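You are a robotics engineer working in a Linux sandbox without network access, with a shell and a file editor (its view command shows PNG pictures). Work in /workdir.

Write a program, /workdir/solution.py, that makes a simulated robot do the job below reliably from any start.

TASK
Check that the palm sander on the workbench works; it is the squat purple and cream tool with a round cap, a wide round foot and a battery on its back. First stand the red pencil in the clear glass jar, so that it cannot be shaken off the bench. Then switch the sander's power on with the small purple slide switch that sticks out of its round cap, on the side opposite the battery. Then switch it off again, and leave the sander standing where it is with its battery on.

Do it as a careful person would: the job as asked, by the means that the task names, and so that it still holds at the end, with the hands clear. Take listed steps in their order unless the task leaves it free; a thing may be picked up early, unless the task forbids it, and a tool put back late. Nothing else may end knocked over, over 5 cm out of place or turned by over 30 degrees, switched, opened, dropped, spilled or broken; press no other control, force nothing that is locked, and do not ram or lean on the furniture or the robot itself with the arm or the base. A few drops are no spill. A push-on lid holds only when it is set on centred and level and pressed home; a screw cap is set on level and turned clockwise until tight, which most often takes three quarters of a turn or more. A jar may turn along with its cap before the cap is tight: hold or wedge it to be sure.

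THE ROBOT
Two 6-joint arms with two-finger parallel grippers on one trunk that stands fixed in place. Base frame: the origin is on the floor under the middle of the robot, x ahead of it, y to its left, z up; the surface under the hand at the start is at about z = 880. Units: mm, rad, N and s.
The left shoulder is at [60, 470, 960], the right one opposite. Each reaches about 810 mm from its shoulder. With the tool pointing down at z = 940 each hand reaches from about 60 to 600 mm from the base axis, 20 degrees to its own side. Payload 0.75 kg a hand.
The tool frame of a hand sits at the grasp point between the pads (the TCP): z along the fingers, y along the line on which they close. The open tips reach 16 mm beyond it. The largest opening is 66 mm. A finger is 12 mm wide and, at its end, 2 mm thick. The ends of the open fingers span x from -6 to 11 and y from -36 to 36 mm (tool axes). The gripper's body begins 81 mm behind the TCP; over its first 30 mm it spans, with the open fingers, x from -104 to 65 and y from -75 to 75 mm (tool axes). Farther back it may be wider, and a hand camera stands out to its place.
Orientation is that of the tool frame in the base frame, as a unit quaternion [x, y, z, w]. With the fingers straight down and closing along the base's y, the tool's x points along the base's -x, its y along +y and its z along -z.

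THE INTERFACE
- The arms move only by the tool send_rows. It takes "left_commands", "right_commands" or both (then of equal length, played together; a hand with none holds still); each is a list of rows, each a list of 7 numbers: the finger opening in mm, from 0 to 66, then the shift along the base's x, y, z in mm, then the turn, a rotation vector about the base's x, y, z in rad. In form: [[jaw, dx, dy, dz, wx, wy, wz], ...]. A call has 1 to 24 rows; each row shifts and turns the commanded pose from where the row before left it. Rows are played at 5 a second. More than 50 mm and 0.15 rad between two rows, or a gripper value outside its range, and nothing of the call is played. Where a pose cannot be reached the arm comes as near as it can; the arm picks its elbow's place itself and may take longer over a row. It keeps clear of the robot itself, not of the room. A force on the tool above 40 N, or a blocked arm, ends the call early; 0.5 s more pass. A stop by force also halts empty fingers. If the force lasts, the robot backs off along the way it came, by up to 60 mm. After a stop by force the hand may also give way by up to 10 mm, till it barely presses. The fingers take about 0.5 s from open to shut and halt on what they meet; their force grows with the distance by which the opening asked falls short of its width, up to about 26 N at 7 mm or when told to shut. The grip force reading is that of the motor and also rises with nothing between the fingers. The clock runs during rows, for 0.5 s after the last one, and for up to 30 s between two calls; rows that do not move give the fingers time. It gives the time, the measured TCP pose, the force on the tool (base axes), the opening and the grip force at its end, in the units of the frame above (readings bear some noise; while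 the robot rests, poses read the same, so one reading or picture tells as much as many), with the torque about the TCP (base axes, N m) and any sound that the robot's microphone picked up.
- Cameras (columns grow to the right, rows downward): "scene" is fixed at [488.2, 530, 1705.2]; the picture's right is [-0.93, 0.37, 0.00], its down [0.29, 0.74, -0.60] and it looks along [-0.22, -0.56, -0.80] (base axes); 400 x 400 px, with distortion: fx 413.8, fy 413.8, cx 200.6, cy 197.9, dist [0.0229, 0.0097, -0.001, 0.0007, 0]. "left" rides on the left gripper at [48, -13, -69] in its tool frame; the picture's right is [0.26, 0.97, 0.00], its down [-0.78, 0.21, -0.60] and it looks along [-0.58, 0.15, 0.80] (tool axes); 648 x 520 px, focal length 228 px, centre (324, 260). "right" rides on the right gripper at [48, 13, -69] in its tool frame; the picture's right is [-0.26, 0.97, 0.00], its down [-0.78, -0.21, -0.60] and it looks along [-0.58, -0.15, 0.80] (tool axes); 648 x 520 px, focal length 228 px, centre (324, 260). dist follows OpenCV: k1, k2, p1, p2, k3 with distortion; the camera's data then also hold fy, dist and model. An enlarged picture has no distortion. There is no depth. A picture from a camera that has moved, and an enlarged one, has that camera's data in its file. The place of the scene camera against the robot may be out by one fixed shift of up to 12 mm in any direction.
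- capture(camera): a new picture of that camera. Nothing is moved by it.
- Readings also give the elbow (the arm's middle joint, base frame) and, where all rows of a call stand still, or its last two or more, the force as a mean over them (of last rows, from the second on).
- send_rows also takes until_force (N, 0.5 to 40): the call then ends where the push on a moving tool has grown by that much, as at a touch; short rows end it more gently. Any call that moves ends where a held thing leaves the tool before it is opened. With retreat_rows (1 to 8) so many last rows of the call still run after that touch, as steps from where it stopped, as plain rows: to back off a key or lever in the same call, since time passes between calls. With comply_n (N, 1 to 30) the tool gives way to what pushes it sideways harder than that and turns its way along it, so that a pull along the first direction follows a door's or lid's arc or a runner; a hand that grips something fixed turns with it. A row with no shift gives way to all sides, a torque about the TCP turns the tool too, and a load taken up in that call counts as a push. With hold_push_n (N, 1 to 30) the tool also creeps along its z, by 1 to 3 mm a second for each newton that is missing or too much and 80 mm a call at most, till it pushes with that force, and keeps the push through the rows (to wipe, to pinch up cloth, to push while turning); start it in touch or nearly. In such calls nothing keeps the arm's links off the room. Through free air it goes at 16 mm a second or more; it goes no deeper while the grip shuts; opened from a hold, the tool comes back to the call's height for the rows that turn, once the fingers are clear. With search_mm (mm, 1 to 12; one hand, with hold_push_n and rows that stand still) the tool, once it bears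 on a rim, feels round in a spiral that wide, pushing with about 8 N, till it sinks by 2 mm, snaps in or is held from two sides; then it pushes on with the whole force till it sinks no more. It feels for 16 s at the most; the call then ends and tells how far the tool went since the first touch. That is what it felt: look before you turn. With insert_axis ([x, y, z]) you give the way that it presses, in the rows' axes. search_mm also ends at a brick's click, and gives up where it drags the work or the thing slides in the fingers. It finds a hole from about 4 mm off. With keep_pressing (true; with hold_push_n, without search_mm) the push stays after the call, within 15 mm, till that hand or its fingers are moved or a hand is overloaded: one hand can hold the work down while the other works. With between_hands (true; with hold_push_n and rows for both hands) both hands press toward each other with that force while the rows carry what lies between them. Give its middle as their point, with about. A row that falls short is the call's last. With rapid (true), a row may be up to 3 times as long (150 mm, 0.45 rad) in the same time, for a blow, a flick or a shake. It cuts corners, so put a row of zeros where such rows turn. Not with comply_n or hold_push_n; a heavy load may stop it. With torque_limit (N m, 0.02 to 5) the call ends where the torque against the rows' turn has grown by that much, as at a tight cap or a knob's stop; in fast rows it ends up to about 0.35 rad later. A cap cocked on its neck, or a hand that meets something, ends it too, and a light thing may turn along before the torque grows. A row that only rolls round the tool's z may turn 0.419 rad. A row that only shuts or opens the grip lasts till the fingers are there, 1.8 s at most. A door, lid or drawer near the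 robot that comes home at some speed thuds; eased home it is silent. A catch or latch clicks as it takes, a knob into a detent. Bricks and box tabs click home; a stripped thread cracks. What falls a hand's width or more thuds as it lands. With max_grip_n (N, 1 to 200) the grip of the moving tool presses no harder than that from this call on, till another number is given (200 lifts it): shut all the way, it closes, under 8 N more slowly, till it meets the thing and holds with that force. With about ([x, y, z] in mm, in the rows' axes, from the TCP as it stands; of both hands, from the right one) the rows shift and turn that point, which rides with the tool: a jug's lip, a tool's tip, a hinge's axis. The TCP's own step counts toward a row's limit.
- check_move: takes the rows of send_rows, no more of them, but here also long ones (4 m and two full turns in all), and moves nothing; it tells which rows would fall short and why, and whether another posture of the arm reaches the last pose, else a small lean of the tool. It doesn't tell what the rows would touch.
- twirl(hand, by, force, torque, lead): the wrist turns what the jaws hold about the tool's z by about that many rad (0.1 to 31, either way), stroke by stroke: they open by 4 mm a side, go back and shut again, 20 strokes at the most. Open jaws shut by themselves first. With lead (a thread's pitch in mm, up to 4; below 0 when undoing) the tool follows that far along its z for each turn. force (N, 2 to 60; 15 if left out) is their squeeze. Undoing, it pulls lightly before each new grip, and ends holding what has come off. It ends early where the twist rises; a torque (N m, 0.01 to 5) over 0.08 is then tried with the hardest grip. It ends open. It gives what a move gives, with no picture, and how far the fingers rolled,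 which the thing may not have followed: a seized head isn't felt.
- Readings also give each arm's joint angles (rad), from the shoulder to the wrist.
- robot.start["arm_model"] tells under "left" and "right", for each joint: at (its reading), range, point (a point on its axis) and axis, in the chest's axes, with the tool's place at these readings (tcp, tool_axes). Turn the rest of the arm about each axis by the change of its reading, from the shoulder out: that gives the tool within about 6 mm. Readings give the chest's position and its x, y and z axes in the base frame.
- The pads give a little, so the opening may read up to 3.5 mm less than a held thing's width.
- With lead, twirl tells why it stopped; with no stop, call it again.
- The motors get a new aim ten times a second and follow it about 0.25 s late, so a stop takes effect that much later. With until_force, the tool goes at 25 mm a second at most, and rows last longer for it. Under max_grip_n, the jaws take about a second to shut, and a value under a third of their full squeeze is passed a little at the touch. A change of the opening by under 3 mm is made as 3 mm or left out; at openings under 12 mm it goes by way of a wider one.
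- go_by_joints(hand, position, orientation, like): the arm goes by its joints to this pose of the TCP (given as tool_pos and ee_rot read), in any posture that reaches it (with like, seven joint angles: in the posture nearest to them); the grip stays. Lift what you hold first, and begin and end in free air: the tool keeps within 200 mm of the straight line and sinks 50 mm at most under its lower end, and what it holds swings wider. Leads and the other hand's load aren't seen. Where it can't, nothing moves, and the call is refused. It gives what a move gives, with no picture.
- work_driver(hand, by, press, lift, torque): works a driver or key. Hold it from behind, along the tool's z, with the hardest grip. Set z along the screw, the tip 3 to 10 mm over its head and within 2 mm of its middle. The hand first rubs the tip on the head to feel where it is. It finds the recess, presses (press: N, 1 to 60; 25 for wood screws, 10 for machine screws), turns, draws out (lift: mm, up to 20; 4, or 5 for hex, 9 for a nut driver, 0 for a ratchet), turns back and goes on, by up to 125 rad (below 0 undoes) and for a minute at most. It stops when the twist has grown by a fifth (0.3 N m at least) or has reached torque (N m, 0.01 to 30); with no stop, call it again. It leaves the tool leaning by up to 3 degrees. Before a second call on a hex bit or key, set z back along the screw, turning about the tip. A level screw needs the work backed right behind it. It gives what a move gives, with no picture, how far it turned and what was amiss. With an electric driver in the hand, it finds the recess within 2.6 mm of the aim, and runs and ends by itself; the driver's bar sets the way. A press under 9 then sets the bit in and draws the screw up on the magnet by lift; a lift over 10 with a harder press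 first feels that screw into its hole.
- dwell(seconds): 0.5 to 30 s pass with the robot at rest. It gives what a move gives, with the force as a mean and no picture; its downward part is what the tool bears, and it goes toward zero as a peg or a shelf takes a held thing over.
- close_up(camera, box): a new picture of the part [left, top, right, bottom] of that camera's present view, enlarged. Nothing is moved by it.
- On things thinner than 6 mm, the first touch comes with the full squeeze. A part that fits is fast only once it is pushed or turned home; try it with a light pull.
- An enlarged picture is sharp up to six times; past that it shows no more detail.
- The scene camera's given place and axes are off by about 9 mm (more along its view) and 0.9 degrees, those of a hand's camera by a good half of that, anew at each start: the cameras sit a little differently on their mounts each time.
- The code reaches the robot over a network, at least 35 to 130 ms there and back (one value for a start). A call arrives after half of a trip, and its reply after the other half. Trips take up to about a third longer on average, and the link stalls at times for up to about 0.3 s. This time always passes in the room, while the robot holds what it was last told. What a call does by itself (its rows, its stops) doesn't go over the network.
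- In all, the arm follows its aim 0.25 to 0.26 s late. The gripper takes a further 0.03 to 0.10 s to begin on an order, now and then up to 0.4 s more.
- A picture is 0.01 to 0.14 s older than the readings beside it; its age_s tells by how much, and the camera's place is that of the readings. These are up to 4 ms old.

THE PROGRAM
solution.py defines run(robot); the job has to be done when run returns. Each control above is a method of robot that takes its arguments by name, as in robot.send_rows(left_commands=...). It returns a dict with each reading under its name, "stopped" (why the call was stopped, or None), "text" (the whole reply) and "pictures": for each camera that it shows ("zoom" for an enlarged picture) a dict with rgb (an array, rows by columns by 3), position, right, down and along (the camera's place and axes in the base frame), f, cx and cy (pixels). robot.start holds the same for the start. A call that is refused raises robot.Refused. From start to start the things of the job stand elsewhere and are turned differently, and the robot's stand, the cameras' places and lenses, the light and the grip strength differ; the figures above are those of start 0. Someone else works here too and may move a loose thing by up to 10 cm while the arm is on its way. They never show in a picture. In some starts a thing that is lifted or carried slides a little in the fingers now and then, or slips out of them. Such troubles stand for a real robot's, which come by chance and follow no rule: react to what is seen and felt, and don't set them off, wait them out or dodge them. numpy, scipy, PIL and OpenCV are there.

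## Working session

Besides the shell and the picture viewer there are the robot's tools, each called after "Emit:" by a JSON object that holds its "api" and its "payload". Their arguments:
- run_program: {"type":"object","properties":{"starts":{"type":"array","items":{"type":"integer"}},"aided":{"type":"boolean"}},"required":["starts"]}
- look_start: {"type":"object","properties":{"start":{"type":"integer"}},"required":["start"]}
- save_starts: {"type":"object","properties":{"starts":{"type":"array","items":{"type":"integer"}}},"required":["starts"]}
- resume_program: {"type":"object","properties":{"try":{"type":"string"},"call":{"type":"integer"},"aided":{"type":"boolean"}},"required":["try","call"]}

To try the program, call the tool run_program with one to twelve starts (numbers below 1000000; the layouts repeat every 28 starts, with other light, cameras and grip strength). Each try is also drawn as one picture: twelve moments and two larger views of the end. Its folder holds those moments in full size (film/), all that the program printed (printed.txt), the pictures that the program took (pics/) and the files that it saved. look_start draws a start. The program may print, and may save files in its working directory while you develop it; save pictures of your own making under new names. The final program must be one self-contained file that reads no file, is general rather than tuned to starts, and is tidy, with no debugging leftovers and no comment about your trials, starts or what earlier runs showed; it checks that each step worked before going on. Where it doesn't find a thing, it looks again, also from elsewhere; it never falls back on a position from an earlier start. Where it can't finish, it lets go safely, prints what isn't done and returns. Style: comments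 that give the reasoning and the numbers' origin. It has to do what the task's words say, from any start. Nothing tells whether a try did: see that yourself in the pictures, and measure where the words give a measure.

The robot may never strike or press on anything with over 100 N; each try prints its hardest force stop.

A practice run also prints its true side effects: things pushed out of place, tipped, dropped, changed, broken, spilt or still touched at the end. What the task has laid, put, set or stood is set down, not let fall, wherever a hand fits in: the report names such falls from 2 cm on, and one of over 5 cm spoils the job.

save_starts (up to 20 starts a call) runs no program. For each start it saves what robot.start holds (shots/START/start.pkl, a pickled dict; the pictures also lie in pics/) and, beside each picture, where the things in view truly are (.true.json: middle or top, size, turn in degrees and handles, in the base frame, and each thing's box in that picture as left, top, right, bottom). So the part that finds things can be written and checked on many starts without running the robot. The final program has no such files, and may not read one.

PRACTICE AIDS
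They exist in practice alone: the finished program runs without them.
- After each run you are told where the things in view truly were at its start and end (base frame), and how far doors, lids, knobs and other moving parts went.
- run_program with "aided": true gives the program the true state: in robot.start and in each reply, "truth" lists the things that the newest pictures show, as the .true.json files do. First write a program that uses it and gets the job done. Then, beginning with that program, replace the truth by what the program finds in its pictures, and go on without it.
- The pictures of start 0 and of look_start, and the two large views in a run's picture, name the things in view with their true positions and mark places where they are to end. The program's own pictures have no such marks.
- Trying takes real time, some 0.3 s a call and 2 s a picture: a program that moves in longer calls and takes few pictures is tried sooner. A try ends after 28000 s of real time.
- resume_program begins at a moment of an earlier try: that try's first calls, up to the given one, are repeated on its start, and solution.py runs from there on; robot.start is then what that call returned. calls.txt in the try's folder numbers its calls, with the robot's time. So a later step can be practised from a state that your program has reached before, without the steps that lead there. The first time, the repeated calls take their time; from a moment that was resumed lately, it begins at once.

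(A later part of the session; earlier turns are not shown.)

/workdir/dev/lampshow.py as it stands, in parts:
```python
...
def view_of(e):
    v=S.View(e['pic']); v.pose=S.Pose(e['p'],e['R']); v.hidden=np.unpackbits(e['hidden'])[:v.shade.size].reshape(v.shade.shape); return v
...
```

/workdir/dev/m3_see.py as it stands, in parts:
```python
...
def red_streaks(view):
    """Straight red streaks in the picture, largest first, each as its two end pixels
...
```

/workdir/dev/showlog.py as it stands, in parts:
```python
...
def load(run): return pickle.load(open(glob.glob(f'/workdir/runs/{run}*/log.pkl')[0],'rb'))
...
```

```bash
cd /workdir/dev && cat m4_plan.py
```

```text
# ---------------------------------------------------------------- room for the hand

# Blocks that enclose a gripper more closely, as (low, high) corners in the tool frame:
# rail, camera, its stalk, side housing, its stalk, motor and wrist.
HAND_BLOCKS = [((-19, -75, -100), (25, 75, -74)), ((42, -25, -90), (66, 25, -64)),
               ((25, -19, -88), (42, 19, -76)), ((-104, -26, -135), (-55, 26, -86)),
               ((-55, -12, -125), (-30, 12, -100)), ((-32, -22, -140), (25, 22, -100)),
               ((-38, -38, -235), (38, 38, -140))]
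EYE = np.array([48.0, 0.0, -69.0])  # about where either hand's camera sits
JAW_WIDE = 30.0  # leaves 11 mm each side of the pencil and 7 mm each side of the switch


def block(low, high, step=16):
    grid = [np.linspace(a, b, int((b - a) / step) + 2) for a, b in zip(low, high)]
    points = np.stack(np.meshgrid(*grid), -1).reshape(-1, 3)
    return points[np.any((points == low) | (points == high), axis=1)]


HAND = np.concatenate([block(*b) for b in HAND_BLOCKS])


def hand_points(opening):
    depths = np.arange(16, -75, -9)
    return np.concatenate([HAND] + [finger_points(opening, side, depths) for side in (1, -1)])


def outside(*excess):
    """Signed distance to a box or cylinder, from how far each bound is passed."""
    excess = np.stack(excess)
    return np.linalg.norm(np.maximum(excess, 0), axis=0) + np.minimum(excess.max(0), 0)


class Bench:
    """Where the things of the job were last seen; None for what was not."""

    def __init__(self):
        self.sander = None  # its pose
        self.jar = None     # the middle of its underside
        self.pencil = None  # its two ends, while it lies on the bench
        self.jar_filled = False

    def to_sander(self, points):
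        if self.sander is None:
            return np.full(points.shape[:-1], 200.0)
        x, y, z = np.moveaxis(self.sander.inverse()(points), -1, 0)
        r = np.hypot(x, y)
        return np.min([outside(r - 62, z - 15), outside(r - 52, z - 30), outside(r - 45, z - 142),
                       outside(abs(x + 68) - 33, abs(y) - 36, abs(z - 92) - 56),  # battery
                       outside(abs(x) - 12, abs(y - 45) - 22, z - 45)], axis=0)   # dust port

    def distance(self, points):
        """From each point to the nearer of sander and jar."""
        if self.jar is None:
            return self.to_sander(points)
        # A pencil leaning in the jar reaches about 65 mm from its axis, on any side.
        radius, height = (65, JAR_FLOOR + PENCIL_LENGTH) if self.jar_filled else (JAR_RADIUS, JAR_HEIGHT)
        x, y, z = np.moveaxis(points - self.jar, -1, 0)
        return np.minimum(self.to_sander(points), outside(np.hypot(x, y) - radius, z - height))

    def hides(self, eye, points, margin=5):
        """Whether the sander stands between the eye and each of these points."""
        return self.to_sander(np.linspace(points, eye, 40)).min(0) < margin

    def astray(self, points):
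        """How far points reach off the strip of bench that is known to be solid and bare.
        It runs sideways under the sander, between the front edge and the other tools."""
        ahead = np.asarray(points)[..., 0] - self.sander.p[0]
        return np.max(np.maximum(np.maximum(ahead - 90, -150 - ahead), 0))

    def room(self, poses, points):
        """The least clearance of these tool points over these poses. A point's place
        is the less sure the farther it is from the tips: 0.06 per mm covers 3.5 degrees."""
        doubt = 0.06 * np.linalg.norm(points - TIP, axis=1)
        return min(np.min(self.distance(pose(points)) - doubt) for pose in poses)


def with_point_at(axes, point, place):
    """The tool pose with these axes that puts a tool point at a place."""
    return Pose(place - axes @ point, axes)


def aimed(axes, target, distance, angle=0.2, aside=0.0):
    """The pose with these axes whose camera has the target that far away, `angle` rad
    from the fingers' direction and `aside` rad to one side. The view is free from -0.2
    to 0.45 rad; the finger tips show at 0.49."""
    aim = EYE + distance * unit([-np.sin(angle), np.tan(aside), np.cos(angle)])
    return with_point_at(axes, aim, target)


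# ---------------------------------------------------------------- ways to hold the pencil


class Hold:
    """The pencil in the fingers, pinched `length` mm from its lower end. That end points
    to the camera's side and `slant` rad ahead, so that the hand can stay above the jar;
    `swerve` is how far it points out of the fingers' plane."""

    PINCH = TIP - [0, 0, PENCIL_RADIUS]

    def __init__(self, length, slant, swerve=0.0):
        self.length, self.slant, self.swerve = length, slant, swerve
        self.way = unit([np.cos(slant), swerve, np.sin(slant)])
        self.end = self.PINCH + length * self.way

    def points(self, distances=np.linspace(0, PENCIL_LENGTH, 18)):
        """Tool points that far up the pencil from its lower end."""
        return self.end - np.outer(distances, self.way)

    def sweep(self):
        """Where the pencil may be after a slip: 20 mm out and 0.4 rad round."""
        return np.concatenate([Hold(self.length + 20, self.slant + turn).points()
                               for turn in (-0.4, 0, 0.4)])

    def lying(self, lower, upper):
        """The tool pose at which the pencil so held lies level between these ends."""
        return with_point_at(hand_facing(unit(upper - lower), -self.slant), self.end, lower)


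def pick_worth(chain, bench, pose):
    """How good a pose on the bench and the way down to it are, or None if they won't do."""
    path = [pose.shifted(height * UP) for height in (150, 100, 60, 30, 0)]
    room = min(bench.room(path, hand_points(JAW_WIDE)), pose(HAND)[:, 2].min() - BENCH - 12)
    postures = chain.follow(path[::2]) if room > 3 else None
    if postures is None:
        return None
    ease = min(map(chain.ease, postures))
    return min(room, 25) + 30 * min(ease, 0.5) - 0.5 * bench.astray(pose(TIP))


def way_out(chain, bench, hold, pose):
    """The shortest level pull after which the pinched pencil can be lifted, for it may
    lie under the battery's overhang; None if there is none."""
    points = np.concatenate([hand_points(2 * PENCIL_RADIUS), hold.points()])
    least = min(bench.room([pose], points) - 1, 8)
    for pull in [np.zeros(3)] + [far * heading(angle) for far in (30, 60, 100, 140)
                                 for angle in np.radians(np.arange(0, 360, 30))]:
        path = [pose.shifted(share * pull) for share in (0, 0.25, 0.5, 0.75)]
        path += [pose.shifted(pull + height * UP) for height in (0, 35, 70, 110, 150)]
        if (bench.room(path, points) > least and chain.follow(path[::4]) is not None
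                and bench.astray(path[-1](points[-18:])) <= bench.astray(pose(points[-18:]))):
            return pull
    return None


def plan_pick(chain, bench, failed):
    """The best hold of the lying pencil, its (lower, upper) ends and the pull, or None.
    A long hold lets the hand stay above the jar, and a slant near 0.2 rad still lays the
    whole tip against the pencil. Failing those, any hold serves to fetch it into the open."""
    for lengths, slants in (((145, 135, 125), (0.4, 0.2, 0.0)),
                            ((160, 145, 125, 105, 85, 65, 45, 25, 12), (0.6, 0.4, 0.2, -0.1, -0.4, -0.7))):
        found = []
        for ends, length, slant in itertools.product((bench.pencil, bench.pencil[::-1]), lengths, slants):
            hold = Hold(length, slant)
            pose = hold.lying(*ends)
            worth = pick_worth(chain, bench, pose)
            if worth is not None:
                again = sum(np.all(np.less(pose.gap(other), (25, 0.1))) for other in failed)
                found.append((worth - 25 * abs(slant - 0.2) - 0.1 * abs(length - 135) - 8 * again, hold, ends))
        for _, hold, ends in sorted(found, key=lambda way: -way[0])[:8]:
            pull = way_out(chain, bench, hold, hold.lying(*ends))
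            if pull is not None:
                return hold, ends, pull
    return None


def plan_lay(chain, bench, hold):
    """The (lower, upper) ends of a place in the open where the pencil so held can be
    laid and taken up again, or None."""
    found = []
    for dx, y, angle in itertools.product((-30, -70), np.arange(-100, 451, 50), np.radians(np.arange(0, 360, 45))):
        middle = np.array([bench.sander.p[0] + dx, y, BENCH + PENCIL_RADIUS])
        ends = middle + np.outer([-1, 1], heading(angle)) * PENCIL_LENGTH / 2
        clear = bench.distance(np.linspace(*ends, 12) + 40 * UP).min() - bench.astray(ends)
        worth = pick_worth(chain, bench, hold.lying(*ends)) if clear > 45 else None
        if worth is not None:
            found.append((worth + 0.2 * min(clear, 90), ends))
    return max(found, key=lambda place: place[0])[1] if found else None


def insertion(chain, bench, hold, angle):
    """Poses that stand the held pencil in the jar with the hand facing that way:
    (worth, [over the mouth, just in it, near the floor], postures on the way), or None."""
    forward, depth, found = heading(angle), JAR_HEIGHT - JAR_FLOOR, []
    for tilt in np.radians([0, 8, 16]):
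        axes = hand_facing(forward, np.pi / 2 - hold.slant - tilt)
        down = axes @ hold.way
        # The lower end goes in at the middle of the mouth; when it is down, the pencil
        # crosses the jar's axis at half height. The last 15 mm are felt for.
        foot = bench.jar + UP * (JAR_FLOOR + depth / 2) - down * depth / 2 / down[2]
        ends = [bench.jar + (JAR_HEIGHT + 45) * UP, bench.jar + (JAR_HEIGHT - 25) * UP, foot + 15 * UP]
        poses = [with_point_at(axes, hold.end, end) for end in ends]
        away = poses[2].shifted(-60 * forward + 30 * UP)
        room = bench.room(poses + [away], hand_points(JAW_WIDE))
        low = min(poses[2](HAND)[:, 2]) - BENCH
        postures = chain.follow([poses[0], poses[2], away]) if room > 3 and low > 45 else None
        if postures is not None:
            ease, swing = min(map(chain.ease, postures)), np.abs(np.diff(postures, axis=0)).max()
            found.append((min(room, 30) + 40 * min(ease, 0.5) - 30 * tilt - 10 * swing, poses, postures))
    return max(found, key=lambda way: way[0]) if found else None


def fit_hold(sights, tool, hold, error):
    """The hold and the tool's true offset from its reading that explain the pencil's
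    streaks in these views; also the largest miss that is left in each, in mm.
    sights: (view, the streak's lower and upper pixel, whether the lower is the paint's end)."""
    def placed(x):
        return Hold(hold.length + x[3], hold.slant + x[4], hold.swerve + x[5]), error + x[:3]

    def misses(x):
        held, offset = placed(x)
        bare = (PENCIL_LENGTH - PAINT_LENGTH) / 2
        painted, found = tool(held.points([bare, bare + 80])) + offset, []
        for view, pixels, whole in sights:
            low, high = view.pixel(painted)
            off = (pixels - low) * view.grain(painted[0])
            found += [*(off @ square_to(high - low)), whole * off[0] @ unit(high - low)]
        return np.array(found)

    doubt = np.array([15, 15, 12, 12, 0.3, 0.2])  # against pictures that are good to 2 mm
    x = least_squares(lambda x: np.r_[misses(x) / 2, x / doubt], np.zeros(6), x_scale=doubt).x
    return (*placed(x), np.abs(misses(x)).reshape(-1, 3).max(1))


# ---------------------------------------------------------------- places to look from


class Lookout:
    """A pose from which the free hand's camera sees the jar's mouth."""

    def __init__(self, pose, balls, mouth, worth):
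        eye = pose(EYE)
        self.pose, self.balls, self.worth, self.side = pose, balls, worth, bearing(eye - mouth)
        self.sight = np.c_[np.linspace(mouth, eye, 20)[4:], np.full(16, 10)]

    def clear_of(self, balls):
        return between(self.balls, balls) > 40 and between(self.sight, balls) > 0


def find_lookouts(chain, bench):
    """Lookouts within this arm's reach that see past the sander. Near ones are worth more,
    and so are steep ones, from which the rim shows as a wide oval against the bench."""
    mouth = bench.jar + JAR_HEIGHT * UP
    rim, deep = mouth + rings([(RIM_RADIUS, 0)], 8), bench.jar + np.outer([25, 60], UP)
    hand, found = hand_points(66), []
    for angle, lean, aside, distance in itertools.product(
            np.radians(np.arange(-30, 151, 10)), (0.55, 0.75, 0.9, 1.05), (-0.45, 0, 0.45),
            (320, 380, 440, 500, 560, 620)):
        pose = aimed(hand_facing(heading(angle), lean), mouth, distance, 0.08, aside)
        q = chain.posture(pose) if pose(HAND)[:, 2].min() > BENCH + 160 else None
        if q is None or bench.hides(pose(EYE), rim, 8).any() or bench.room([pose], hand) < 25:
            continue
        steep = unit(pose(EYE) - mouth)[2]
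        worth = (20 * min(chain.ease(q), 0.4) - 0.03 * distance + 60 * min(steep, 0.62)
                 - 4 * bench.hides(pose(EYE), deep).sum() - 4 * abs(aside))
        found.append(Lookout(pose, chain.balls(q), mouth, worth))
    return found


def best_pair(lookouts):
    """Two good lookouts that see the jar from well different sides: (merit, pair), or None."""
    worth, side = np.array([[place.worth, place.side] for place in lookouts]).reshape(-1, 2).T
    cross = np.abs(np.sin(side[:, None] - side))
    merit = np.where(cross > 0.3, worth[:, None] + worth + 40 * np.minimum(cross, 0.85), -np.inf)
    if not np.isfinite(merit).any():
        return None
    return merit.max(), [lookouts[i] for i in np.unravel_index(merit.argmax(), merit.shape)]


def plan_facing(chain, bench, hold, lookouts):
    """The best way for the holding hand to face at the jar, and the lookouts that it
    leaves free; or None."""
    found = []
    for angle in np.radians(np.arange(-150, 151, 15)):
        way = insertion(chain, bench, hold, angle)
        if way is not None:
            worth, _, postures = way
            balls = np.concatenate([chain.balls(q) for q in postures])
            free = [place for place in lookouts if place.clear_of(balls)]
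            pair = best_pair(free)
            if pair is not None:
                found.append((worth + pair[0], angle, free))
    return max(found, key=lambda way: way[0])[1:] if found else None


def plain_views(chain, bench):
    """Poses that have the finger tips against bare bench, the likeliest first. The bench
    is known to run sideways under the sander, and to be bare away from the things."""
    found = []
    for dx, y in itertools.product((-30, -70, 10), np.arange(-500, 501, 40)):
        spot = np.array([bench.sander.p[0] + dx, y, BENCH])
        pose = aimed(hand_facing(heading(0), 0), spot, 240, 0.49)
        clear = bench.distance(spot + 60 * UP)
        if bench.pencil is not None:
            clear = min(clear, np.linalg.norm(np.linspace(*bench.pencil, 12) - spot, axis=1).min())
        if bench.room([pose], hand_points(66)) > 30 and chain.posture(pose) is not None:
            found.append((min(clear, 130) - 0.3 * abs(dx + 30) - 0.03 * abs(y), pose))
    poses = []
    for _, pose in sorted(found, key=lambda spot: -spot[0]):
        if all(pose.gap(other)[0] > 70 for other in poses):
            poses.append(pose)
    return poses


def plan_switch(chain, sander):
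    """The pose, in the sander's frame, that pinches the switch were it at y = 0.

    The fingers come from above, leaning 20 degrees toward the cap so that their edges
    run upright past it, or leaning more where the arm's reach needs that. The tips'
    corners stay 2 mm off the cap, whose bulge they must pass, and have 4.5 mm of the switch."""
    for lean in np.radians([20, 30, 40, 50, 60, 70]):
        corner = np.array([44.5, 0, np.interp(lean, [0.35, 0.9], [115, 122])])
        pinch = with_point_at(hand_facing(heading(np.pi), lean), [-2, 0, 16], corner)
        postures = chain.follow([sander @ pinch.shifted(by) for by in ([45, 0, 55], [0, 0, 0])])
        if postures is not None and min(map(chain.ease, postures)) > 0.3:
            return pinch
    raise Trouble("the switch is out of reach")
```

```bash
cd /workdir/dev && cat m5_job.py
```

```text
# ---------------------------------------------------------------- the job

# Bench points at which the left hand's camera is aimed in turn while something is still
# missing. They cover that arm's reach, from its middle outward.
SEARCH = [(400, 160), (440, 300), (320, 220), (430, 0), (320, 60), (520, 150), (330, 380), (420, -130)]
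STAND_OFF = np.array([30, 0, 65])  # from the pinch of the switch to where the lamp is read


def within_jar(end, way, slack=0):
    """Whether a pencil with its lower end there (from the jar's underside) and pointing
    down that way is inside the wall and passes through the mouth."""
    crossing = end + way * (JAR_HEIGHT - end[2]) / way[2]
    return (end[2] < JAR_HEIGHT - 5 and np.hypot(*end[:2]) < JAR_RADIUS - 3 + slack
            and np.hypot(*crossing[:2]) < RIM_RADIUS + slack)


class Job:
    """The left hand moves the pencil while the right one watches; the right one then
    works the switch. The readings put a hand up to 16 mm and 6 degrees from where it
    is, so every last approach is steered by what a camera sees. Each step starts from
    whatever state things are in, so after trouble it can simply be begun anew."""

    def __init__(self, robot):
        self.left, self.right = Arm(robot, "left"), Arm(robot, "right")
        self.bench = Bench()
        self.calibrated = set()
        self.picks = []           # the poses at which the pencil has been reached for
        self.hold = None          # how the left hand holds the pencil, while it does
        self.carries = 0          # how often it has set out for the jar with this hold
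        self.error = np.zeros(3)  # where that hand truly is, less its reading
        self.lookouts = []        # from where the right hand can watch the jar
        self.pinch = None         # of the switch, while the right hand stands off from it
        self.switched = False     # whether the switch has been touched

    # ------------------------------------------------------------ moving through free air

    def route(self, arm, goal, points):
        """How far to rise first and the posture to swing to then, above the goal or at
        it, so as to pass the things, the other arm and low clutter (under 90 mm)."""
        chain, other = arm.chain, self.right if arm is self.left else self.left
        balls, last = other.chain.balls(other.q), chain.posture(goal)
        if last is None:
            return None
        for rise, drop in sorted(itertools.product((0, 40, 90, 150, 210), repeat=2), key=sum):
            start, start_miss = chain.inverse(arm.pose.shifted(rise * UP), arm.q)
            end, end_miss = chain.inverse(goal.shifted(drop * UP), last)
            if max(start_miss, end_miss) > 1:
                continue
            postures = [start, *chain.path(start, end)]
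            poses = [chain.forward(q)[0] for q in postures]
            if (min(pose(points)[:, 2].min() for pose in poses) > BENCH + 90
                    and min(between(chain.balls(q), balls) for q in postures) > 15
                    and self.bench.room(poses, points) > 15):
                return rise, end
        return None

    def travel(self, arm, goal, jaw=None):
        """Go to a pose in free air, by way of the rest pose if there is no straight way.
        A carried pencil gets room to slip, wherever such room can be had."""
        hand = hand_points(max(arm.opening, jaw or 0))
        loads = [self.hold.sweep(), self.hold.points()] if arm is self.left and self.hold else [hand[:0]]
        for stop in (goal, arm.rest, goal):
            ways = (self.route(arm, stop, np.concatenate([hand, load])) for load in loads)
            rise, posture = next((way for way in ways if way is not None), (0, None))
            if posture is not None:
                note('travel', arm.side, stop.p, 'rise', rise)  # DEV
                risen = not rise or arm.go(arm.pose.shifted(rise * UP))
                arm.jaw = arm.jaw if jaw is None else jaw
                if not (risen and arm.swing(posture) and arm.settle(stop, within=4)):
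                    raise Trouble("the %s hand was stopped on its way" % arm.side)
                if stop is goal:
                    return
        raise Trouble("the %s hand finds no free way" % arm.side)

    def calibrate(self, arm):
        if arm in self.calibrated:
            return
        for pose in plain_views(arm.chain, self.bench)[:5]:
            self.travel(arm, pose, 50)
            if arm.find_fingers():
                self.calibrated.add(arm)
                return
        raise Trouble("the %s camera does not see its fingers well" % arm.side)

    # ------------------------------------------------------------ finding the things

    def look_over(self, target, found, mend):
        """Add what the left hand's camera shows round a bench point to what is found.
        Returns the move that levels this camera; the last one serves if it sees no sander."""
        def enlarged(place, span):
            DEBUG['tag'] = 'tile'  # DEV
            view = self.left.look(mend.inverse()(place), span)
            view.pose = mend @ view.pose
            return view

        DEBUG['tag'] = 'survey'  # DEV
        wide = self.left.look(target, 960)
        sander = find_sander(wide, target)
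        if sander is not None:
            mend = levelling(wide, sander)
            found.sander = found.sander or mend @ sander
            mend = mend.shifted(found.sander.p - mend(sander.p))
        wide.pose = mend @ wide.pose
        # A blurred camera pales thin things; enlarged, a rim is far darker than a ring stain.
        for ring in dark_rings(wide, target, 300, 0.2):
            jar = find_jar(enlarged(ring.p, 150), [ring], 0.3) if found.jar is None else None
            if jar is not None:
                rim = wide.pixel(jar(JAR_HEIGHT * UP))
                found.jar = wide.at_height(rim, BENCH + JAR_HEIGHT) - JAR_HEIGHT * UP
        for aside in (0, -130, 130):
            if found.pencil is None:
                view = enlarged(target + [0, aside, 0], 500) if aside else wide
                found.pencil = find_lying_pencil(view, found, close=False)
        note('survey', found.sander and found.sander.p, found.jar, None if found.pencil is None else found.pencil.mean(0), DEBUG); DEBUG.clear()  # DEV
        return mend

    def survey(self):
        """Find sander, jar and pencil, looking from above and then from the other side."""
        found, missing = Bench(), ["a pose to look from"]
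        for forward, lean in ((np.pi, -0.42), (0, -0.1)):
            mend = Pose()  # holds for as long as the hand keeps its attitude
            for x, y in SEARCH:
                target = np.array([x, y, BENCH])
                poses = (aimed(hand_facing(heading(forward), lean), target, far) for far in (420, 380))
                pose = next((p for p in poses if self.left.chain.posture(p) is not None), None)
                if pose is None:
                    continue
                self.travel(self.left, pose, 66)
                mend = self.look_over(target, found, mend)
                missing = [name for name in ("sander", "jar", "pencil") if getattr(found, name) is None]
                if not missing:
                    self.bench = found
                    return
        raise Trouble("not found: " + ", ".join(missing))

    # ------------------------------------------------------------ picking the pencil up

    def pencil_again(self, ends, slack):
        """The pencil's ends as the hand's camera sees them now. A difference of more
        than `slack` is not the arm's error: someone has moved it."""
        DEBUG['tag'] = 'hover'  # DEV
        seen = find_lying_pencil(self.left.look(ends.mean(0), 340), self.bench, close=True)
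        if seen is not None and (seen[1] - seen[0]) @ (ends[1] - ends[0]) < 0:
            seen = seen[::-1]
        note('   pencil', None if seen is None else (seen - ends).ravel(), DEBUG); DEBUG.clear()  # DEV
        if seen is None or np.linalg.norm(seen - ends, axis=1).max() > slack:
            raise Trouble("the pencil is no longer where it lay")
        return seen

    def pick_up(self):
        """Pinch the pencil and lift it off the bench."""
        arm = self.left
        plan = plan_pick(arm.chain, self.bench, self.picks)
        if plan is None:
            raise Trouble("there is no room to take the pencil")
        hold, ends, pull = plan
        note('pick', hold.length, np.degrees(hold.slant), pull)  # DEV
        self.picks.append(hold.lying(*ends))
        self.travel(arm, hold.lying(*ends).shifted(150 * UP), JAW_WIDE)
        for height, slack in ((70, 50), (22, 30), (22, 25), (22, 25)):
            ends = self.pencil_again(ends, slack)
            pose = hold.lying(*ends)
            if arm.pose.gap(pose.shifted(22 * UP))[0] < 6:
                break
            if not arm.settle(pose.shifted(height * UP), within=2, stride=20):
                raise Trouble("the hand has met something above the pencil")
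        # The tips must be right on the bench to get below the pencil's middle.
        arm.go(pose.shifted(8 * UP), stride=8)
        arm.press(3, 6)
        note('pressed', arm.pose.p - pose.p)  # DEV
        ends = self.pencil_again(ends, 25)
        aside = arm.pose.inverse()(hold.lying(*ends)(Hold.PINCH))[1]
        note('   aside', aside)  # DEV
        if abs(aside) > 9:
            raise Trouble("the pencil is not between the fingers")
        # Close in stages, as a slightly tilted hand has only one of its spread tips down,
        # and softly at first, so that the tips do not ride up over the pencil.
        arm.press(5, 3, jaw=14)
        arm.press(5, 6, jaw=0, max_grip_n=10)
        arm.grip(0, rows=2, max_grip_n=200)
        self.hold, self.carries = hold, 0
        if pull.any():
            arm.go(arm.pose.shifted(15 * UP), stride=8)
            arm.go(arm.pose.shifted(pull), stride=12)
        arm.go(arm.pose.shifted(40 * UP), stride=10)
        self.check_hold()

    def holding(self):
        if not 3 < self.left.opening < 10:  # the pads give, so the 8 mm pencil reads about 6
            self.hold = None
        return self.hold is not None

    def check_hold(self):
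        if not self.holding():
            raise Trouble("the pencil is not in the fingers")

    def lay_down(self):
        """Lay the pencil in the open. If it has swung round in the fingers, its low end
        touches first, and the hand comes down on an arc that swings it back."""
        arm, held = self.left, self.hold
        level = Hold(held.length, np.clip(held.slant, -0.4, 0.4))
        ends = plan_lay(arm.chain, self.bench, level)
        if ends is None:
            raise Trouble("there is no room to lay the pencil down")
        axes, low = level.lying(*ends).R, int(held.slant < level.slant)
        arc = [with_point_at(axes, Hold(held.length, slant).points([low * PENCIL_LENGTH])[0], ends[low])
               for slant in np.linspace(held.slant, level.slant, 2 + int(abs(held.slant - level.slant) / 0.2))]
        self.travel(self.right, self.right.rest)
        self.travel(arm, arc[0].shifted(120 * UP))
        for pose in arc:
            arm.go(pose.shifted(14 * UP), stride=15)
        arm.press(2, 8)
        arm.grip(JAW_WIDE)
        self.hold = None

    # ------------------------------------------------------------ standing it in the jar

    def sight(self, place, painted):
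        """The pencil's streak from one lookout, in a view that is lined up on the jar's
        rim, for fit_hold; None if either does not show. `painted` is where the lower end
        of the paint and a point above it are expected."""
        bench, mouth = self.bench, self.bench.jar + JAR_HEIGHT * UP
        if self.right.pose.gap(place.pose)[0] > 15:
            self.travel(self.right, place.pose, 66)
        DEBUG['tag'] = 'watch'  # DEV
        view = self.right.look(mouth + 25 * UP, 440)
        jar = find_jar(view, dark_rings(view, bench.jar, 150, 0.38, np.arange(-0.12, 0.13, 0.03)), 0.12)
        note('   jar', jar is not None, 'elev', np.degrees(np.arcsin(unit(view.pose.p - mouth)[2])), 'dist', np.linalg.norm(view.pose.p - mouth), DEBUG); DEBUG.clear()  # DEV
        if jar is None:
            return None
        mend = levelling(view, jar)
        moved = mend(jar.p) - bench.jar
        note('   moved', moved, np.degrees(rotvec(mend.R)))  # DEV
        if np.linalg.norm(moved) > 50:
            bench.jar = bench.jar + moved
            raise Trouble("the jar does not stay in its place")
        view.pose = (mend @ view.pose).shifted(-moved)
        low, high = view.pixel(painted)
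        for pixels, width in red_streaks(view):
            if 4 < width * view.grain(mouth) < 20 and abs(unit(pixels[1] - pixels[0]) @ unit(high - low)) > 0.5:
                pixels = pixels[np.argsort(pixels @ (high - low))]
                beyond = pixels[:1] + 5 * unit(pixels[0] - pixels[1])
                return view, pixels, view.shows(beyond)[0] and not bench.hides(view.pose.p, painted[0], 12)
        return None

    def watch(self, tool, hold):
        """Look from two sides. Returns the hold and the hand's error that are seen."""
        painted, sights, useless = tool(hold.points([20, 100])) + self.error, {}, []
        while len(useless) < 6:
            _, pair = best_pair(self.lookouts) or (None, [])
            due = [place for place in pair if place not in sights]
            if due:
                place = min(due, key=lambda place: self.right.pose.gap(place.pose)[0])
                sights[place] = self.sight(place, painted)
                if sights[place] is not None:
                    continue
            elif pair:
                seen, error, misses = fit_hold([sights[place] for place in pair], tool, hold, self.error)
                note('   fit len', seen.length, 'slant', np.degrees(seen.slant), 'swerve', np.degrees(seen.swerve), 'error', error, 'miss', misses, 'end', tool(seen.end) + error - self.bench.jar, [sights[p][2] for p in pair], 'mid', tool(seen.points([86]))[0] + error - self.bench.jar)  # DEV
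                if misses.max() < 5:
                    return seen, error
                place, sights = pair[misses.argmax()], {}  # misled, or it slipped meanwhile
            else:
                break
            useless.append(place)  # and the places right beside it will be no better
            self.lookouts = [other for other in self.lookouts if other.pose.gap(place.pose)[0] > 50]
        raise Trouble("the pencil is not seen at the jar")

    def lower_into_jar(self):
        """Bring the pencil's end down to the jar's floor in three stages, each checked,
        and let go of it there."""
        arm, bench, self.error = self.left, self.bench, np.zeros(3)
        plan = plan_facing(arm.chain, bench, self.hold, find_lookouts(self.right.chain, bench))
        if plan is None:
            self.carries = np.inf
            raise Trouble("the pencil cannot be brought to the jar as it is held")
        (angle, self.lookouts), stage = plan, 0
        self.travel(arm, insertion(arm.chain, bench, self.hold, angle)[1][0])
        for _ in range(10):
            self.check_hold()
            self.hold, self.error = self.watch(arm.pose, self.hold)
            self.check_hold()
            end, way = arm.pose(self.hold.end) + self.error - bench.jar, arm.pose.R @ self.hold.way
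            note('stage', stage, end, way)  # DEV
            if stage == 2 and within_jar(end, way) and end[2] < JAR_FLOOR + 18:
                arm.grip(40)
                self.hold = None
                return
            if stage > 0 and not within_jar(end, way):
                arm.go(arm.pose.shifted((JAR_HEIGHT + 45 - end[2]) * UP), stride=15)
                stage = 0
                continue
            plan = insertion(arm.chain, bench, self.hold, angle)
            if plan is None:
                raise Trouble("the pencil has slipped far in the fingers")
            poses = [pose.shifted(-self.error) for pose in plan[1]]
            if stage == 0:
                far = arm.pose.gap(poses[0])
                arm.settle(poses[0], within=2, stride=15)
                if far[0] > 30 or far[1] > 0.2:  # the error may change over so long a move
                    continue
            stage = min(stage + 1, 2)
            arm.go(poses[stage], stride=12)
            if stage == 2:
                arm.press(2, 7)
        raise Trouble("the pencil does not go into the jar")

    def pencil_stands(self):
        """Draw the empty hand back from the jar and see whether the pencil stands in it."""
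        arm, bench, self.error = self.left, self.bench, np.zeros(3)
        bench.jar_filled = True  # perhaps, so give it room
        if bench.distance(arm.pose(TIP)) < 10:
            back = heading(bearing(-arm.pose.R[:, 2] - 0.2 * arm.pose.R[:, 0]))
            arm.go(arm.pose.shifted(60 * back + 30 * UP), stride=15)
        self.travel(arm, arm.rest)
        upright = Hold(PENCIL_LENGTH / 2, 0)
        tool = with_point_at(hand_facing(heading(0), np.pi / 2), upright.end, bench.jar + JAR_FLOOR * UP)
        clear = arm.chain.balls(arm.q)
        self.lookouts = self.lookouts if best_pair(self.lookouts) else [
            place for place in find_lookouts(self.right.chain, bench) if place.clear_of(clear)]
        try:
            seen, error = self.watch(tool, upright)
        except Trouble:
            return False
        return within_jar(tool(seen.end) + error - bench.jar, tool.R @ seen.way, 8)

    def stand_pencil(self):
        if self.holding() and self.carries >= 3:
            self.lay_down()
            self.lookouts = []
        if not self.holding():
            if self.lookouts and self.pencil_stands():  # it was last at the jar
                return
            self.travel(self.right, self.right.rest)
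            self.survey()
            self.lookouts = []
            self.calibrate(self.left)
            self.pick_up()
        self.carries += 1
        self.travel(self.right, self.right.rest)
        self.lower_into_jar()
        if not self.pencil_stands():
            raise Trouble("the pencil did not stay in the jar")

    # ------------------------------------------------------------ the switch

    def face_switch(self):
        """Find the sander from some way off, as it may have been moved meanwhile, and
        stand off from its switch. Returns the pose that will pinch that."""
        arm, sander = self.right, self.bench.sander
        self.calibrate(arm)
        toward = bearing(-sander.R[:, 0])
        for turn, lean in itertools.product((0, -0.5, 0.5), (0.25, 0.6)):
            pose = aimed(hand_facing(heading(toward + turn), lean), sander([0, 0, 70]), 330, 0.15)
            if arm.chain.posture(pose) is None:
                continue
            self.travel(arm, pose, 66)
            DEBUG['tag'] = 'sander far'  # DEV
            view = arm.look(sander([0, 0, 70]), 480)
            seen = find_sander(view, np.r_[sander.p[:2], BENCH])
            note('   sander', seen and (seen.p, np.degrees(rotvec(seen.R))), DEBUG); DEBUG.clear()  # DEV
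            if seen is not None:
                self.bench.sander = levelling(view, seen) @ seen
                pinch = plan_switch(arm.chain, self.bench.sander)
                self.travel(arm, self.bench.sander @ pinch.shifted(STAND_OFF), 66)
                return pinch
        raise Trouble("the sander is not found again")

    def sander_again(self):
        """Find the sander in the right hand's picture, where it was; returns that view."""
        sander = self.bench.sander
        DEBUG['tag'] = 'sander'  # DEV
        view = self.right.look(sander([15, 0, 100]), 210)
        seen = fit_sander(view, sander) or find_sander(view, np.r_[sander.p[:2], BENCH])
        note('   sander', seen and (seen.p, np.degrees(rotvec(seen.R)), 'tip', seen.inverse()(self.right.pose(TIP))), DEBUG); DEBUG.clear()  # DEV
        if seen is None or sander.gap(seen)[0] > 40:
            raise Trouble("the sander is no longer where it stood")
        self.bench.sander = seen
        return view

    def running(self):
        lit = lamp_lit(self.sander_again(), self.bench.sander)
        note('lamp', lit, DEBUG); DEBUG.clear()  # DEV
        return lit

    def slide_switch(self, on, pinch):
        """Pinch the switch and push it over; the hand ends standing off from it again."""
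        arm, bench = self.right, self.bench
        pinch = pinch.shifted([0, SWITCH_Y[not on], 0])
        try:
            for by in ([7, 0, 22], [2.5, 0, 7], *np.zeros((4, 3))):
                if not arm.settle(bench.sander @ pinch.shifted(by), within=1.2, stride=10, jaw=JAW_WIDE):
                    raise Trouble("the hand has met the sander")
                self.sander_again()
                off = (bench.sander.inverse() @ arm.pose)(TIP) - pinch(TIP)
                if np.all(np.abs(off) < [1, 2.5, 2.5]):
                    break
            start, way = arm.pose, heading(bearing(bench.sander.R[:, 1])) * (1 if on else -1)
            self.switched = True
            arm.grip(0, rows=2, max_grip_n=20)
            note('pinch', arm.opening, off)  # DEV
            if not 12 < arm.opening < 18:
                raise Trouble("the switch is not in the fingers")
            # Bearing down adds to the friction that keeps the sander from turning. The switch
            # clicks within its 9 mm; beyond 12 mm the hand would only be dragging the sander.
            for rows, step in [(4, 0)] + [(1, 3)] * 9:
                pushed = arm.press(6, rows, step * way)
                note('   slide', start.inverse().R @ (arm.pose.p - start.p), [l for l in arm.reply['text'].split('\n') if l.startswith('heard')], [t.get('now') for t in arm.reply.get('truth', []) if t['name'] == 'sander switch'])  # DEV
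                if not pushed or "click" in arm.reply["text"] or (arm.pose.p - start.p) @ way > 12:
                    break
        finally:
            arm.grip(JAW_WIDE)
            arm.settle(bench.sander @ pinch.shifted(0.4 * STAND_OFF), within=4, stride=10)
            arm.settle(bench.sander @ pinch.shifted(STAND_OFF), within=4, jaw=66)

    def set_power(self, on):
        pinch, self.pinch = self.pinch, None  # after trouble, start from afar again
        pinch = pinch or self.face_switch()
        if self.running() != on:
            self.slide_switch(on, pinch)
            if self.running() != on:
                raise Trouble("the lamp does not follow the switch")
        self.pinch = pinch

    def leave_safe(self):
        """When giving up: no pencil left in the hand, no sander left running."""
        if self.holding():
            self.lay_down()
        if self.switched:
            self.set_power(False)

    def withdraw(self):
        for arm in (self.left, self.right):
            self.travel(arm, arm.rest)


def attempt(robot, step, times):
    """Do a step, beginning anew after trouble. Returns the last trouble, or None if done."""
    trouble = None
    for _ in range(times):
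        try:
            step()
            return None
        except (Trouble, robot.Refused) as raised:
            trouble = raised
            note('TROUBLE', trouble)  # DEV
    return trouble


def run(robot):
    job = Job(robot)
    steps = [("stand the pencil in the jar", job.stand_pencil),
             ("switch the sander on", lambda: job.set_power(True)),
             ("switch the sander off", lambda: job.set_power(False))]
    for number, (_, step) in enumerate(steps):
        trouble = attempt(robot, step, 10)
        if trouble is not None:
            print("Not done: %s (%s)." % ("; ".join(name for name, _ in steps[number:]), trouble))
            attempt(robot, job.leave_safe, 2)
            break
    trouble = attempt(robot, job.withdraw, 2)
    if trouble is not None:
        print("Not done: draw the hands back (%s)." % trouble)
```

```bash
cd /workdir/dev && cat show.py lampshow.py lay.py t_plan.py; ls /workdir /workdir/runs 2>/dev/null | head -80
```

```text
import sys, pickle, numpy as np, cv2
sys.path.insert(0,'/workdir')
run=sys.argv[1]; idx=[int(a) for a in sys.argv[2:]]
L=pickle.load(open(f'/workdir/runs/{run}/log.pkl','rb'))
ims=[]
for i in idx:
    im=L[i]['pic']['rgb'].copy()
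    im=cv2.resize(im,(520,int(520*im.shape[0]/im.shape[1])),interpolation=cv2.INTER_AREA)
    im=cv2.copyMakeBorder(im,0,max(0,420-im.shape[0]),0,0,0)[:420]
    cv2.putText(im,f"{i} {L[i]['tag']}",(5,20),0,0.6,(255,255,0),2)
    ims.append(im)
while len(ims)%3 and len(ims)>3: ims.append(ims[0]*0)
rows=[np.hstack(ims[k:k+3]) for k in range(0,len(ims),3)]
cv2.imwrite('/workdir/pics/m.png',np.vstack(rows)[...,::-1])
import sys, pickle, re, numpy as np, cv2, glob
sys.path.insert(0,'/workdir')
import solution as S
def view_of(e):
    v=S.View(e['pic']); v.pose=S.Pose(e['p'],e['R']); v.hidden=np.unpackbits(e['hidden'])[:v.shade.size].reshape(v.shade.shape); return v
def lamp_items(run):
    lines=open(run+'/notes.txt').read().split('\n'); L=pickle.load(open(run+'/log.pkl','rb'))
    for i,l in enumerate(lines):
        if l.startswith('lamp'):
            k=int(lines[i-2].split()[1]); nums=[float(x) for x in re.findall(r'-?\d+\.\d*',lines[i-1])]
            pose=S.Pose(nums[:3],S.rot(np.radians(nums[3:6])))
            on=[t.get('now') for t in (L[k]['truth'] or []) if t['name']=='sander switch']
            yield k,view_of(L[k]),pose,on,l
if __name__=='__main__':
    ims=[]
    for run in sys.argv[1:]:
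        for k,v,pose,on,l in list(lamp_items('/workdir/runs/'+run))[:4]:
            c=v.pixel(pose([0,0,141])).astype(int)
            im=cv2.getRectSubPix(v.rgb,(130,130),(float(c[0]),float(c[1])))
            im=cv2.resize(im,(260,260),interpolation=cv2.INTER_CUBIC)
            cv2.putText(im,f"{run[-3:]} {k} {on}",(3,14),0,0.5,(255,255,0),1); ims.append(im)
    while len(ims)%6: ims.append(ims[0]*0)
    cv2.imwrite('/workdir/pics/m.png',np.vstack([np.hstack(ims[k:k+6]) for k in range(0,len(ims),6)])[...,::-1])
import json
def layout(s):
    th={}
    for c in ['scene','left','right']:
        for t in json.load(open(f'/workdir/shots/{s}/pics/000_{c}.true.json'))['things']:
            if t['name']=='four amp hour battery' and t['centre'][2]<950: continue
            th[t['name']]=t
    return th
def bench_of(th):
    B=Bench()
    c=np.array(th['palm sander']['centre'])-[2,0,0]; c[2]=880
    B.sander=Pose(c,rot([0,0,np.radians(th['palm sander']['yaw'])]))
    B.jar=np.r_[th['glass brush jar']['centre'][:2],880.]
    p=th['pencil']; h=heading(np.radians(p['yaw']))*86; B.pencil=np.array([p['centre']-h,p['centre']+h])
    return B
exec(''.join(open(f).read() for f in('devhead.py','m1_geom.py','m2_arm.py','m3_see.py','m4_plan.py','lay.py')))
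np.set_printoptions(precision=0,suppress=True,linewidth=200,legacy='1.25')
for s in range(28):
    d=pickle.load(open(f'../shots/{s}/start.pkl','rb')); C=Chain(d,'left'); R=Chain(d,'right'); B=bench_of(layout(s))
    t=time.time(); W=plan_pick(C,B,(145,135,125),np.radians([25,15,5,-5]))
    if not W: print(s,'NONE'); continue
    h,ends=W; t1=time.time()
    LO=find_lookouts(R,B); t2=time.time()
    F=plan_facing(C,B,h,LO); t3=time.time()
    if F is None: print(s,'NO FACING',len(LO)); continue
    a,free=F; w,poses,away=insertion(C,B,h,a); m=B.jar+108*UP
    txt=[(round(np.degrees(p.side))%360,round(np.linalg.norm(p.pose(EYE)-m)),round(np.degrees(np.arcsin(unit(p.pose(EYE)-m)[2])))) for p in best_pair(free)[1]]
    print(s,'jar',B.jar[:2],'rel',(B.jar-B.sander.p)[:2],'len',h.length,'sl',round(np.degrees(h.slant)),'az',round(np.degrees(a)),'w',round(w),len(LO),len(free),txt,'%.1f %.1f %.1f'%(t1-t,t2-t1,t3-t2))
print(C.span,C.hand_length)
/workdir:
dev
pics
runs
shots
solution.py
start0
summ.py

/workdir/runs:
002_start1
004_start2
005_start2
006_start12
007_start2
008_start2
009_start1
009_start2
010_start100
010_start101
010_start102
010_start103
010_start104
010_start105
010_start106
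010_start107
011_start108
011_start109
012_start108
012_start109
013_start110
013_start111
013_start112
013_start113
013_start114
013_start115
013_start116
013_start117
013_start118
013_start119
013_start120
013_start121
014_start110
014_start113
```

```bash
cd /workdir/runs && ls -la --time-style=full-iso 014_start110 014_start113 013_start121 | head -50; ls -la --time-style=full-iso ../dev/m*.py ../solution.py; cat 014_start110/printed.txt; tail -30 014_start110/notes.txt
```

```text
013_start121:
total 18744
drwxr-xr-x  4 agent agent     4096 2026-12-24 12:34:57.792424721 +0000 .
drwxr-xr-x 36 agent agent     4096 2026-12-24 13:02:49.252485812 +0000 ..
-rw-r--r--  1 agent agent     2515 1970-01-01 00:00:00.000000000 +0000 calls.txt
drwxr-xr-x  2 agent agent     4096 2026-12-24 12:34:57.776424721 +0000 film
-rw-r--r--  1 agent agent  1075045 1970-01-01 00:00:00.000000000 +0000 film.png
-rw-r--r--  1 agent agent 18012574 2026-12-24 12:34:36.176423931 +0000 log.pkl
-rw-r--r--  1 agent agent     6875 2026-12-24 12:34:36.171481478 +0000 notes.txt
drwxr-xr-x  2 agent agent     4096 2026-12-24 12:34:20.877040909 +0000 pics
-rw-r--r--  1 agent agent      427 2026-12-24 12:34:36.168423931 +0000 printed.txt
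-rw-r--r--  1 agent agent    68226 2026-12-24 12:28:54.193832681 +0000 solution.py

014_start110:
total 4080
drwxr-xr-x  4 agent agent    4096 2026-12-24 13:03:36.012487521 +0000 .
drwxr-xr-x 36 agent agent    4096 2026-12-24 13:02:49.252485812 +0000 ..
-rw-r--r--  1 agent agent     283 1970-01-01 00:00:00.000000000 +0000 calls.txt
drwxr-xr-x  2 agent agent    4096 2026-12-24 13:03:36.008487521 +0000 film
-rw-r--r--  1 agent agent  891450 1970-01-01 00:00:00.000000000 +0000 film.png
-rw-r--r--  1 agent agent 3179241 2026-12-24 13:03:24.428712305 +0000 log.pkl
-rw-r--r--  1 agent agent     750 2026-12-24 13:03:24.428550075 +0000 notes.txt
drwxr-xr-x  2 agent agent    4096 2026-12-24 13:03:24.323301782 +0000 pics
-rw-r--r--  1 agent agent     226 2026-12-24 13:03:24.424487097 +0000 printed.txt
-rw-r--r--  1 agent agent   71776 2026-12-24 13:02:46.475607388 +0000 solution.py

014_start113:
total 47768
drwxr-xr-x  4 agent agent     4096 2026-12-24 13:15:47.068514240 +0000 .
drwxr-xr-x 36 agent agent     4096 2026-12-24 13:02:49.252485812 +0000 ..
-rw-r--r--  1 agent agent     6140 1970-01-01 00:00:00.000000000 +0000 calls.txt
drwxr-xr-x  2 agent agent     4096 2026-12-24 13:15:47.044514239 +0000 film
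-rw-r--r--  1 agent agent  1084691 1970-01-01 00:00:00.000000000 +0000 film.png
-rw-r--r--  1 agent agent 47702918 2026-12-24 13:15:14.408513047 +0000 log.pkl
-rw-r--r--  1 agent agent    18027 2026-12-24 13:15:14.392101238 +0000 notes.txt
drwxr-xr-x  2 agent agent     4096 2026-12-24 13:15:14.320794833 +0000 pics
-rw-r--r--  1 agent agent      216 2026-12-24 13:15:14.388513046 +0000 printed.txt
-rw-r--r--  1 agent agent    71776 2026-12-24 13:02:49.258054892 +0000 solution.py
-rw-r--r-- 1 agent agent  6028 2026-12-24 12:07:55.055414852 +0000 ../dev/m1_geom.py
-rw-r--r-- 1 agent agent 12412 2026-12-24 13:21:58.932496156 +0000 ../dev/m2_arm.py
-rw-r--r-- 1 agent agent 16889 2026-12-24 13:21:58.932694946 +0000 ../dev/m3_see.py
-rw-r--r-- 1 agent agent 16139 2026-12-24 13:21:58.932877556 +0000 ../dev/m4_plan.py
-rw-r--r-- 1 agent agent 23931 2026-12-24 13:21:58.936527832 +0000 ../dev/m5_job.py
-rw-r--r-- 1 agent agent   441 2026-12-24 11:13:03.623240776 +0000 ../dev/mk4.py
-rw-r--r-- 1 agent agent   736 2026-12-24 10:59:07.860214566 +0000 ../dev/mont.py
-rw-r--r-- 1 agent agent 76071 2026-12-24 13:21:58.956284044 +0000 ../solution.py
Traceback (most recent call last):
  File "solution.py", line 1407, in run
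    hold, ends = plan_pick(arm.chain, job.bench, (135,), np.radians([slant]))
    ^^^^^^^^^^
TypeError: cannot unpack non-iterable NoneType object

[]
travel right [ 279.8 -423.1 1180. ] rise 0
      settle right [0.6 0.3 0.2] 0.28
travel left [ 292.7  160.  1207.3] rise 0
      settle left [-0.2 -2.2 -3.4] 2.46
      settle left [ 0.   0.9 -0.2] 0.32
  look 0 survey left t 10.40 [ 292.7  160.9 1207.1] open 66.00
survey [426.5 -23.7 880. ] [373.3 199.4 880. ] [302.  143.3 884. ] {'guess': [0.6, 0.28], 'share': 0.65, 'jar': [(0.73, 0.7, 4, 2)], 'pencil': (58, array([ True,  True]))}
travel left [ 331.5  380.  1022.8] rise 0
      settle left [-4.6  2.8 -0.5] 2.40
      settle left [-0.5 -0.3 -1. ] 0.32
  look 1 calib left t 20.80 [ 331.2  379.5 1022. ] open 50.00
  look 2 calib left t 22.20 [ 331.2  379.5 1022.2] open 25.20
  fingers (1.0, array([12.3, -0.3, -6.3]), array([0.3, 0.2, 0.3]))
```

```bash
cd /workdir/dev && cat > t_streak.py <<'E'
import sys, pickle, numpy as np, cv2
from lampshow import *
np.set_printoptions(precision=1,suppress=True,linewidth=200)
for run,k in (('013_start112',10),('013_start119',16)):
    L=pickle.load(open(f'/workdir/runs/{run}/log.pkl','rb'))
    v=view_of(L[k]); im=v.rgb.copy()
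    for e,w in S.red_streaks(v):
        print(run,k,e.ravel(),w)
        cv2.line(im,tuple(e[0].astype(int)),tuple(e[1].astype(int)),(0,255,0),1)
    cv2.imwrite(f'/workdir/pics/s{k}.png',im[...,::-1])
a=[cv2.imread(f'/workdir/pics/s{k}.png') for k in (10,16)]
h=min(x.shape[0] for x in a)
cv2.imwrite('/workdir/pics/m.png',np.hstack([x[:h] for x in a]))
E
python3 t_streak.py
```

```text
013_start112 10 [329.7 257.4 379.9 425.9] 13.269689074886
013_start119 16 [302.7 329.6 322.8 370.1] 10.88033773841053
013_start119 16 [369.8 466.1 382.9 493.6] 5.763290074361192
```

View /workdir/pics/m.png

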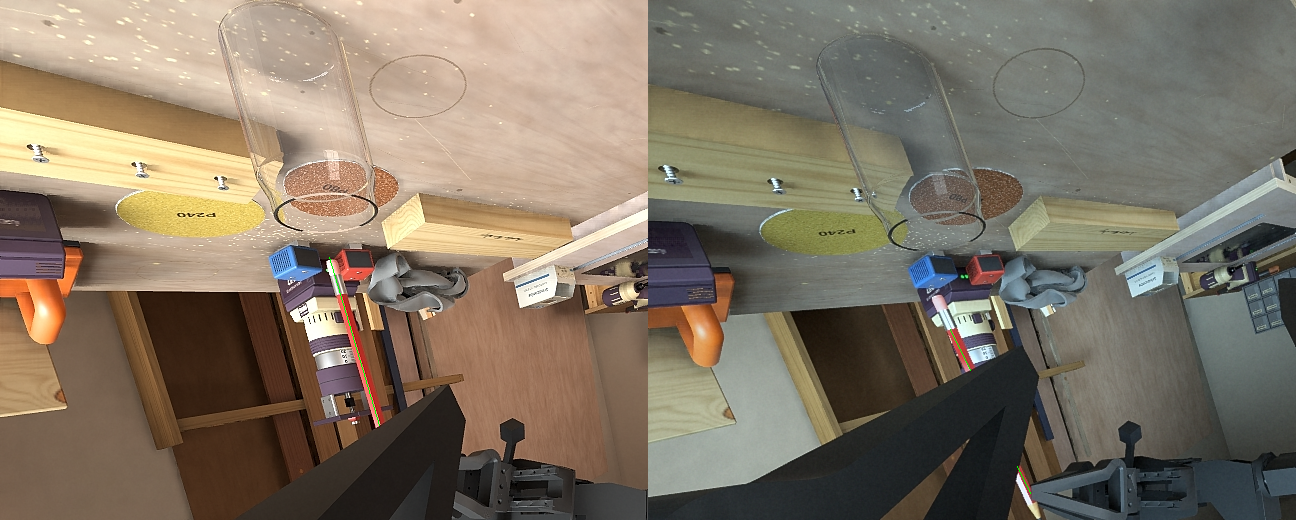

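```bash
cd /workdir/dev && cat > t_streak2.py <<'E'
import sys, pickle, numpy as np, cv2
from lampshow import *
L=pickle.load(open(f'/workdir/runs/013_start112/log.pkl','rb'))
v=view_of(L[10]); im=v.rgb[230:440,280:420]; m=((v.red>0.5)[230:440,280:420]*255).astype(np.uint8)
cv2.imwrite('/workdir/pics/m.png',cv2.resize(np.hstack([im,np.dstack([m]*3)]),None,fx=3,fy=3,interpolation=cv2.INTER_NEAREST)[...,::-1])
E
python3 t_streak2.py
```

```text
(no output)
```

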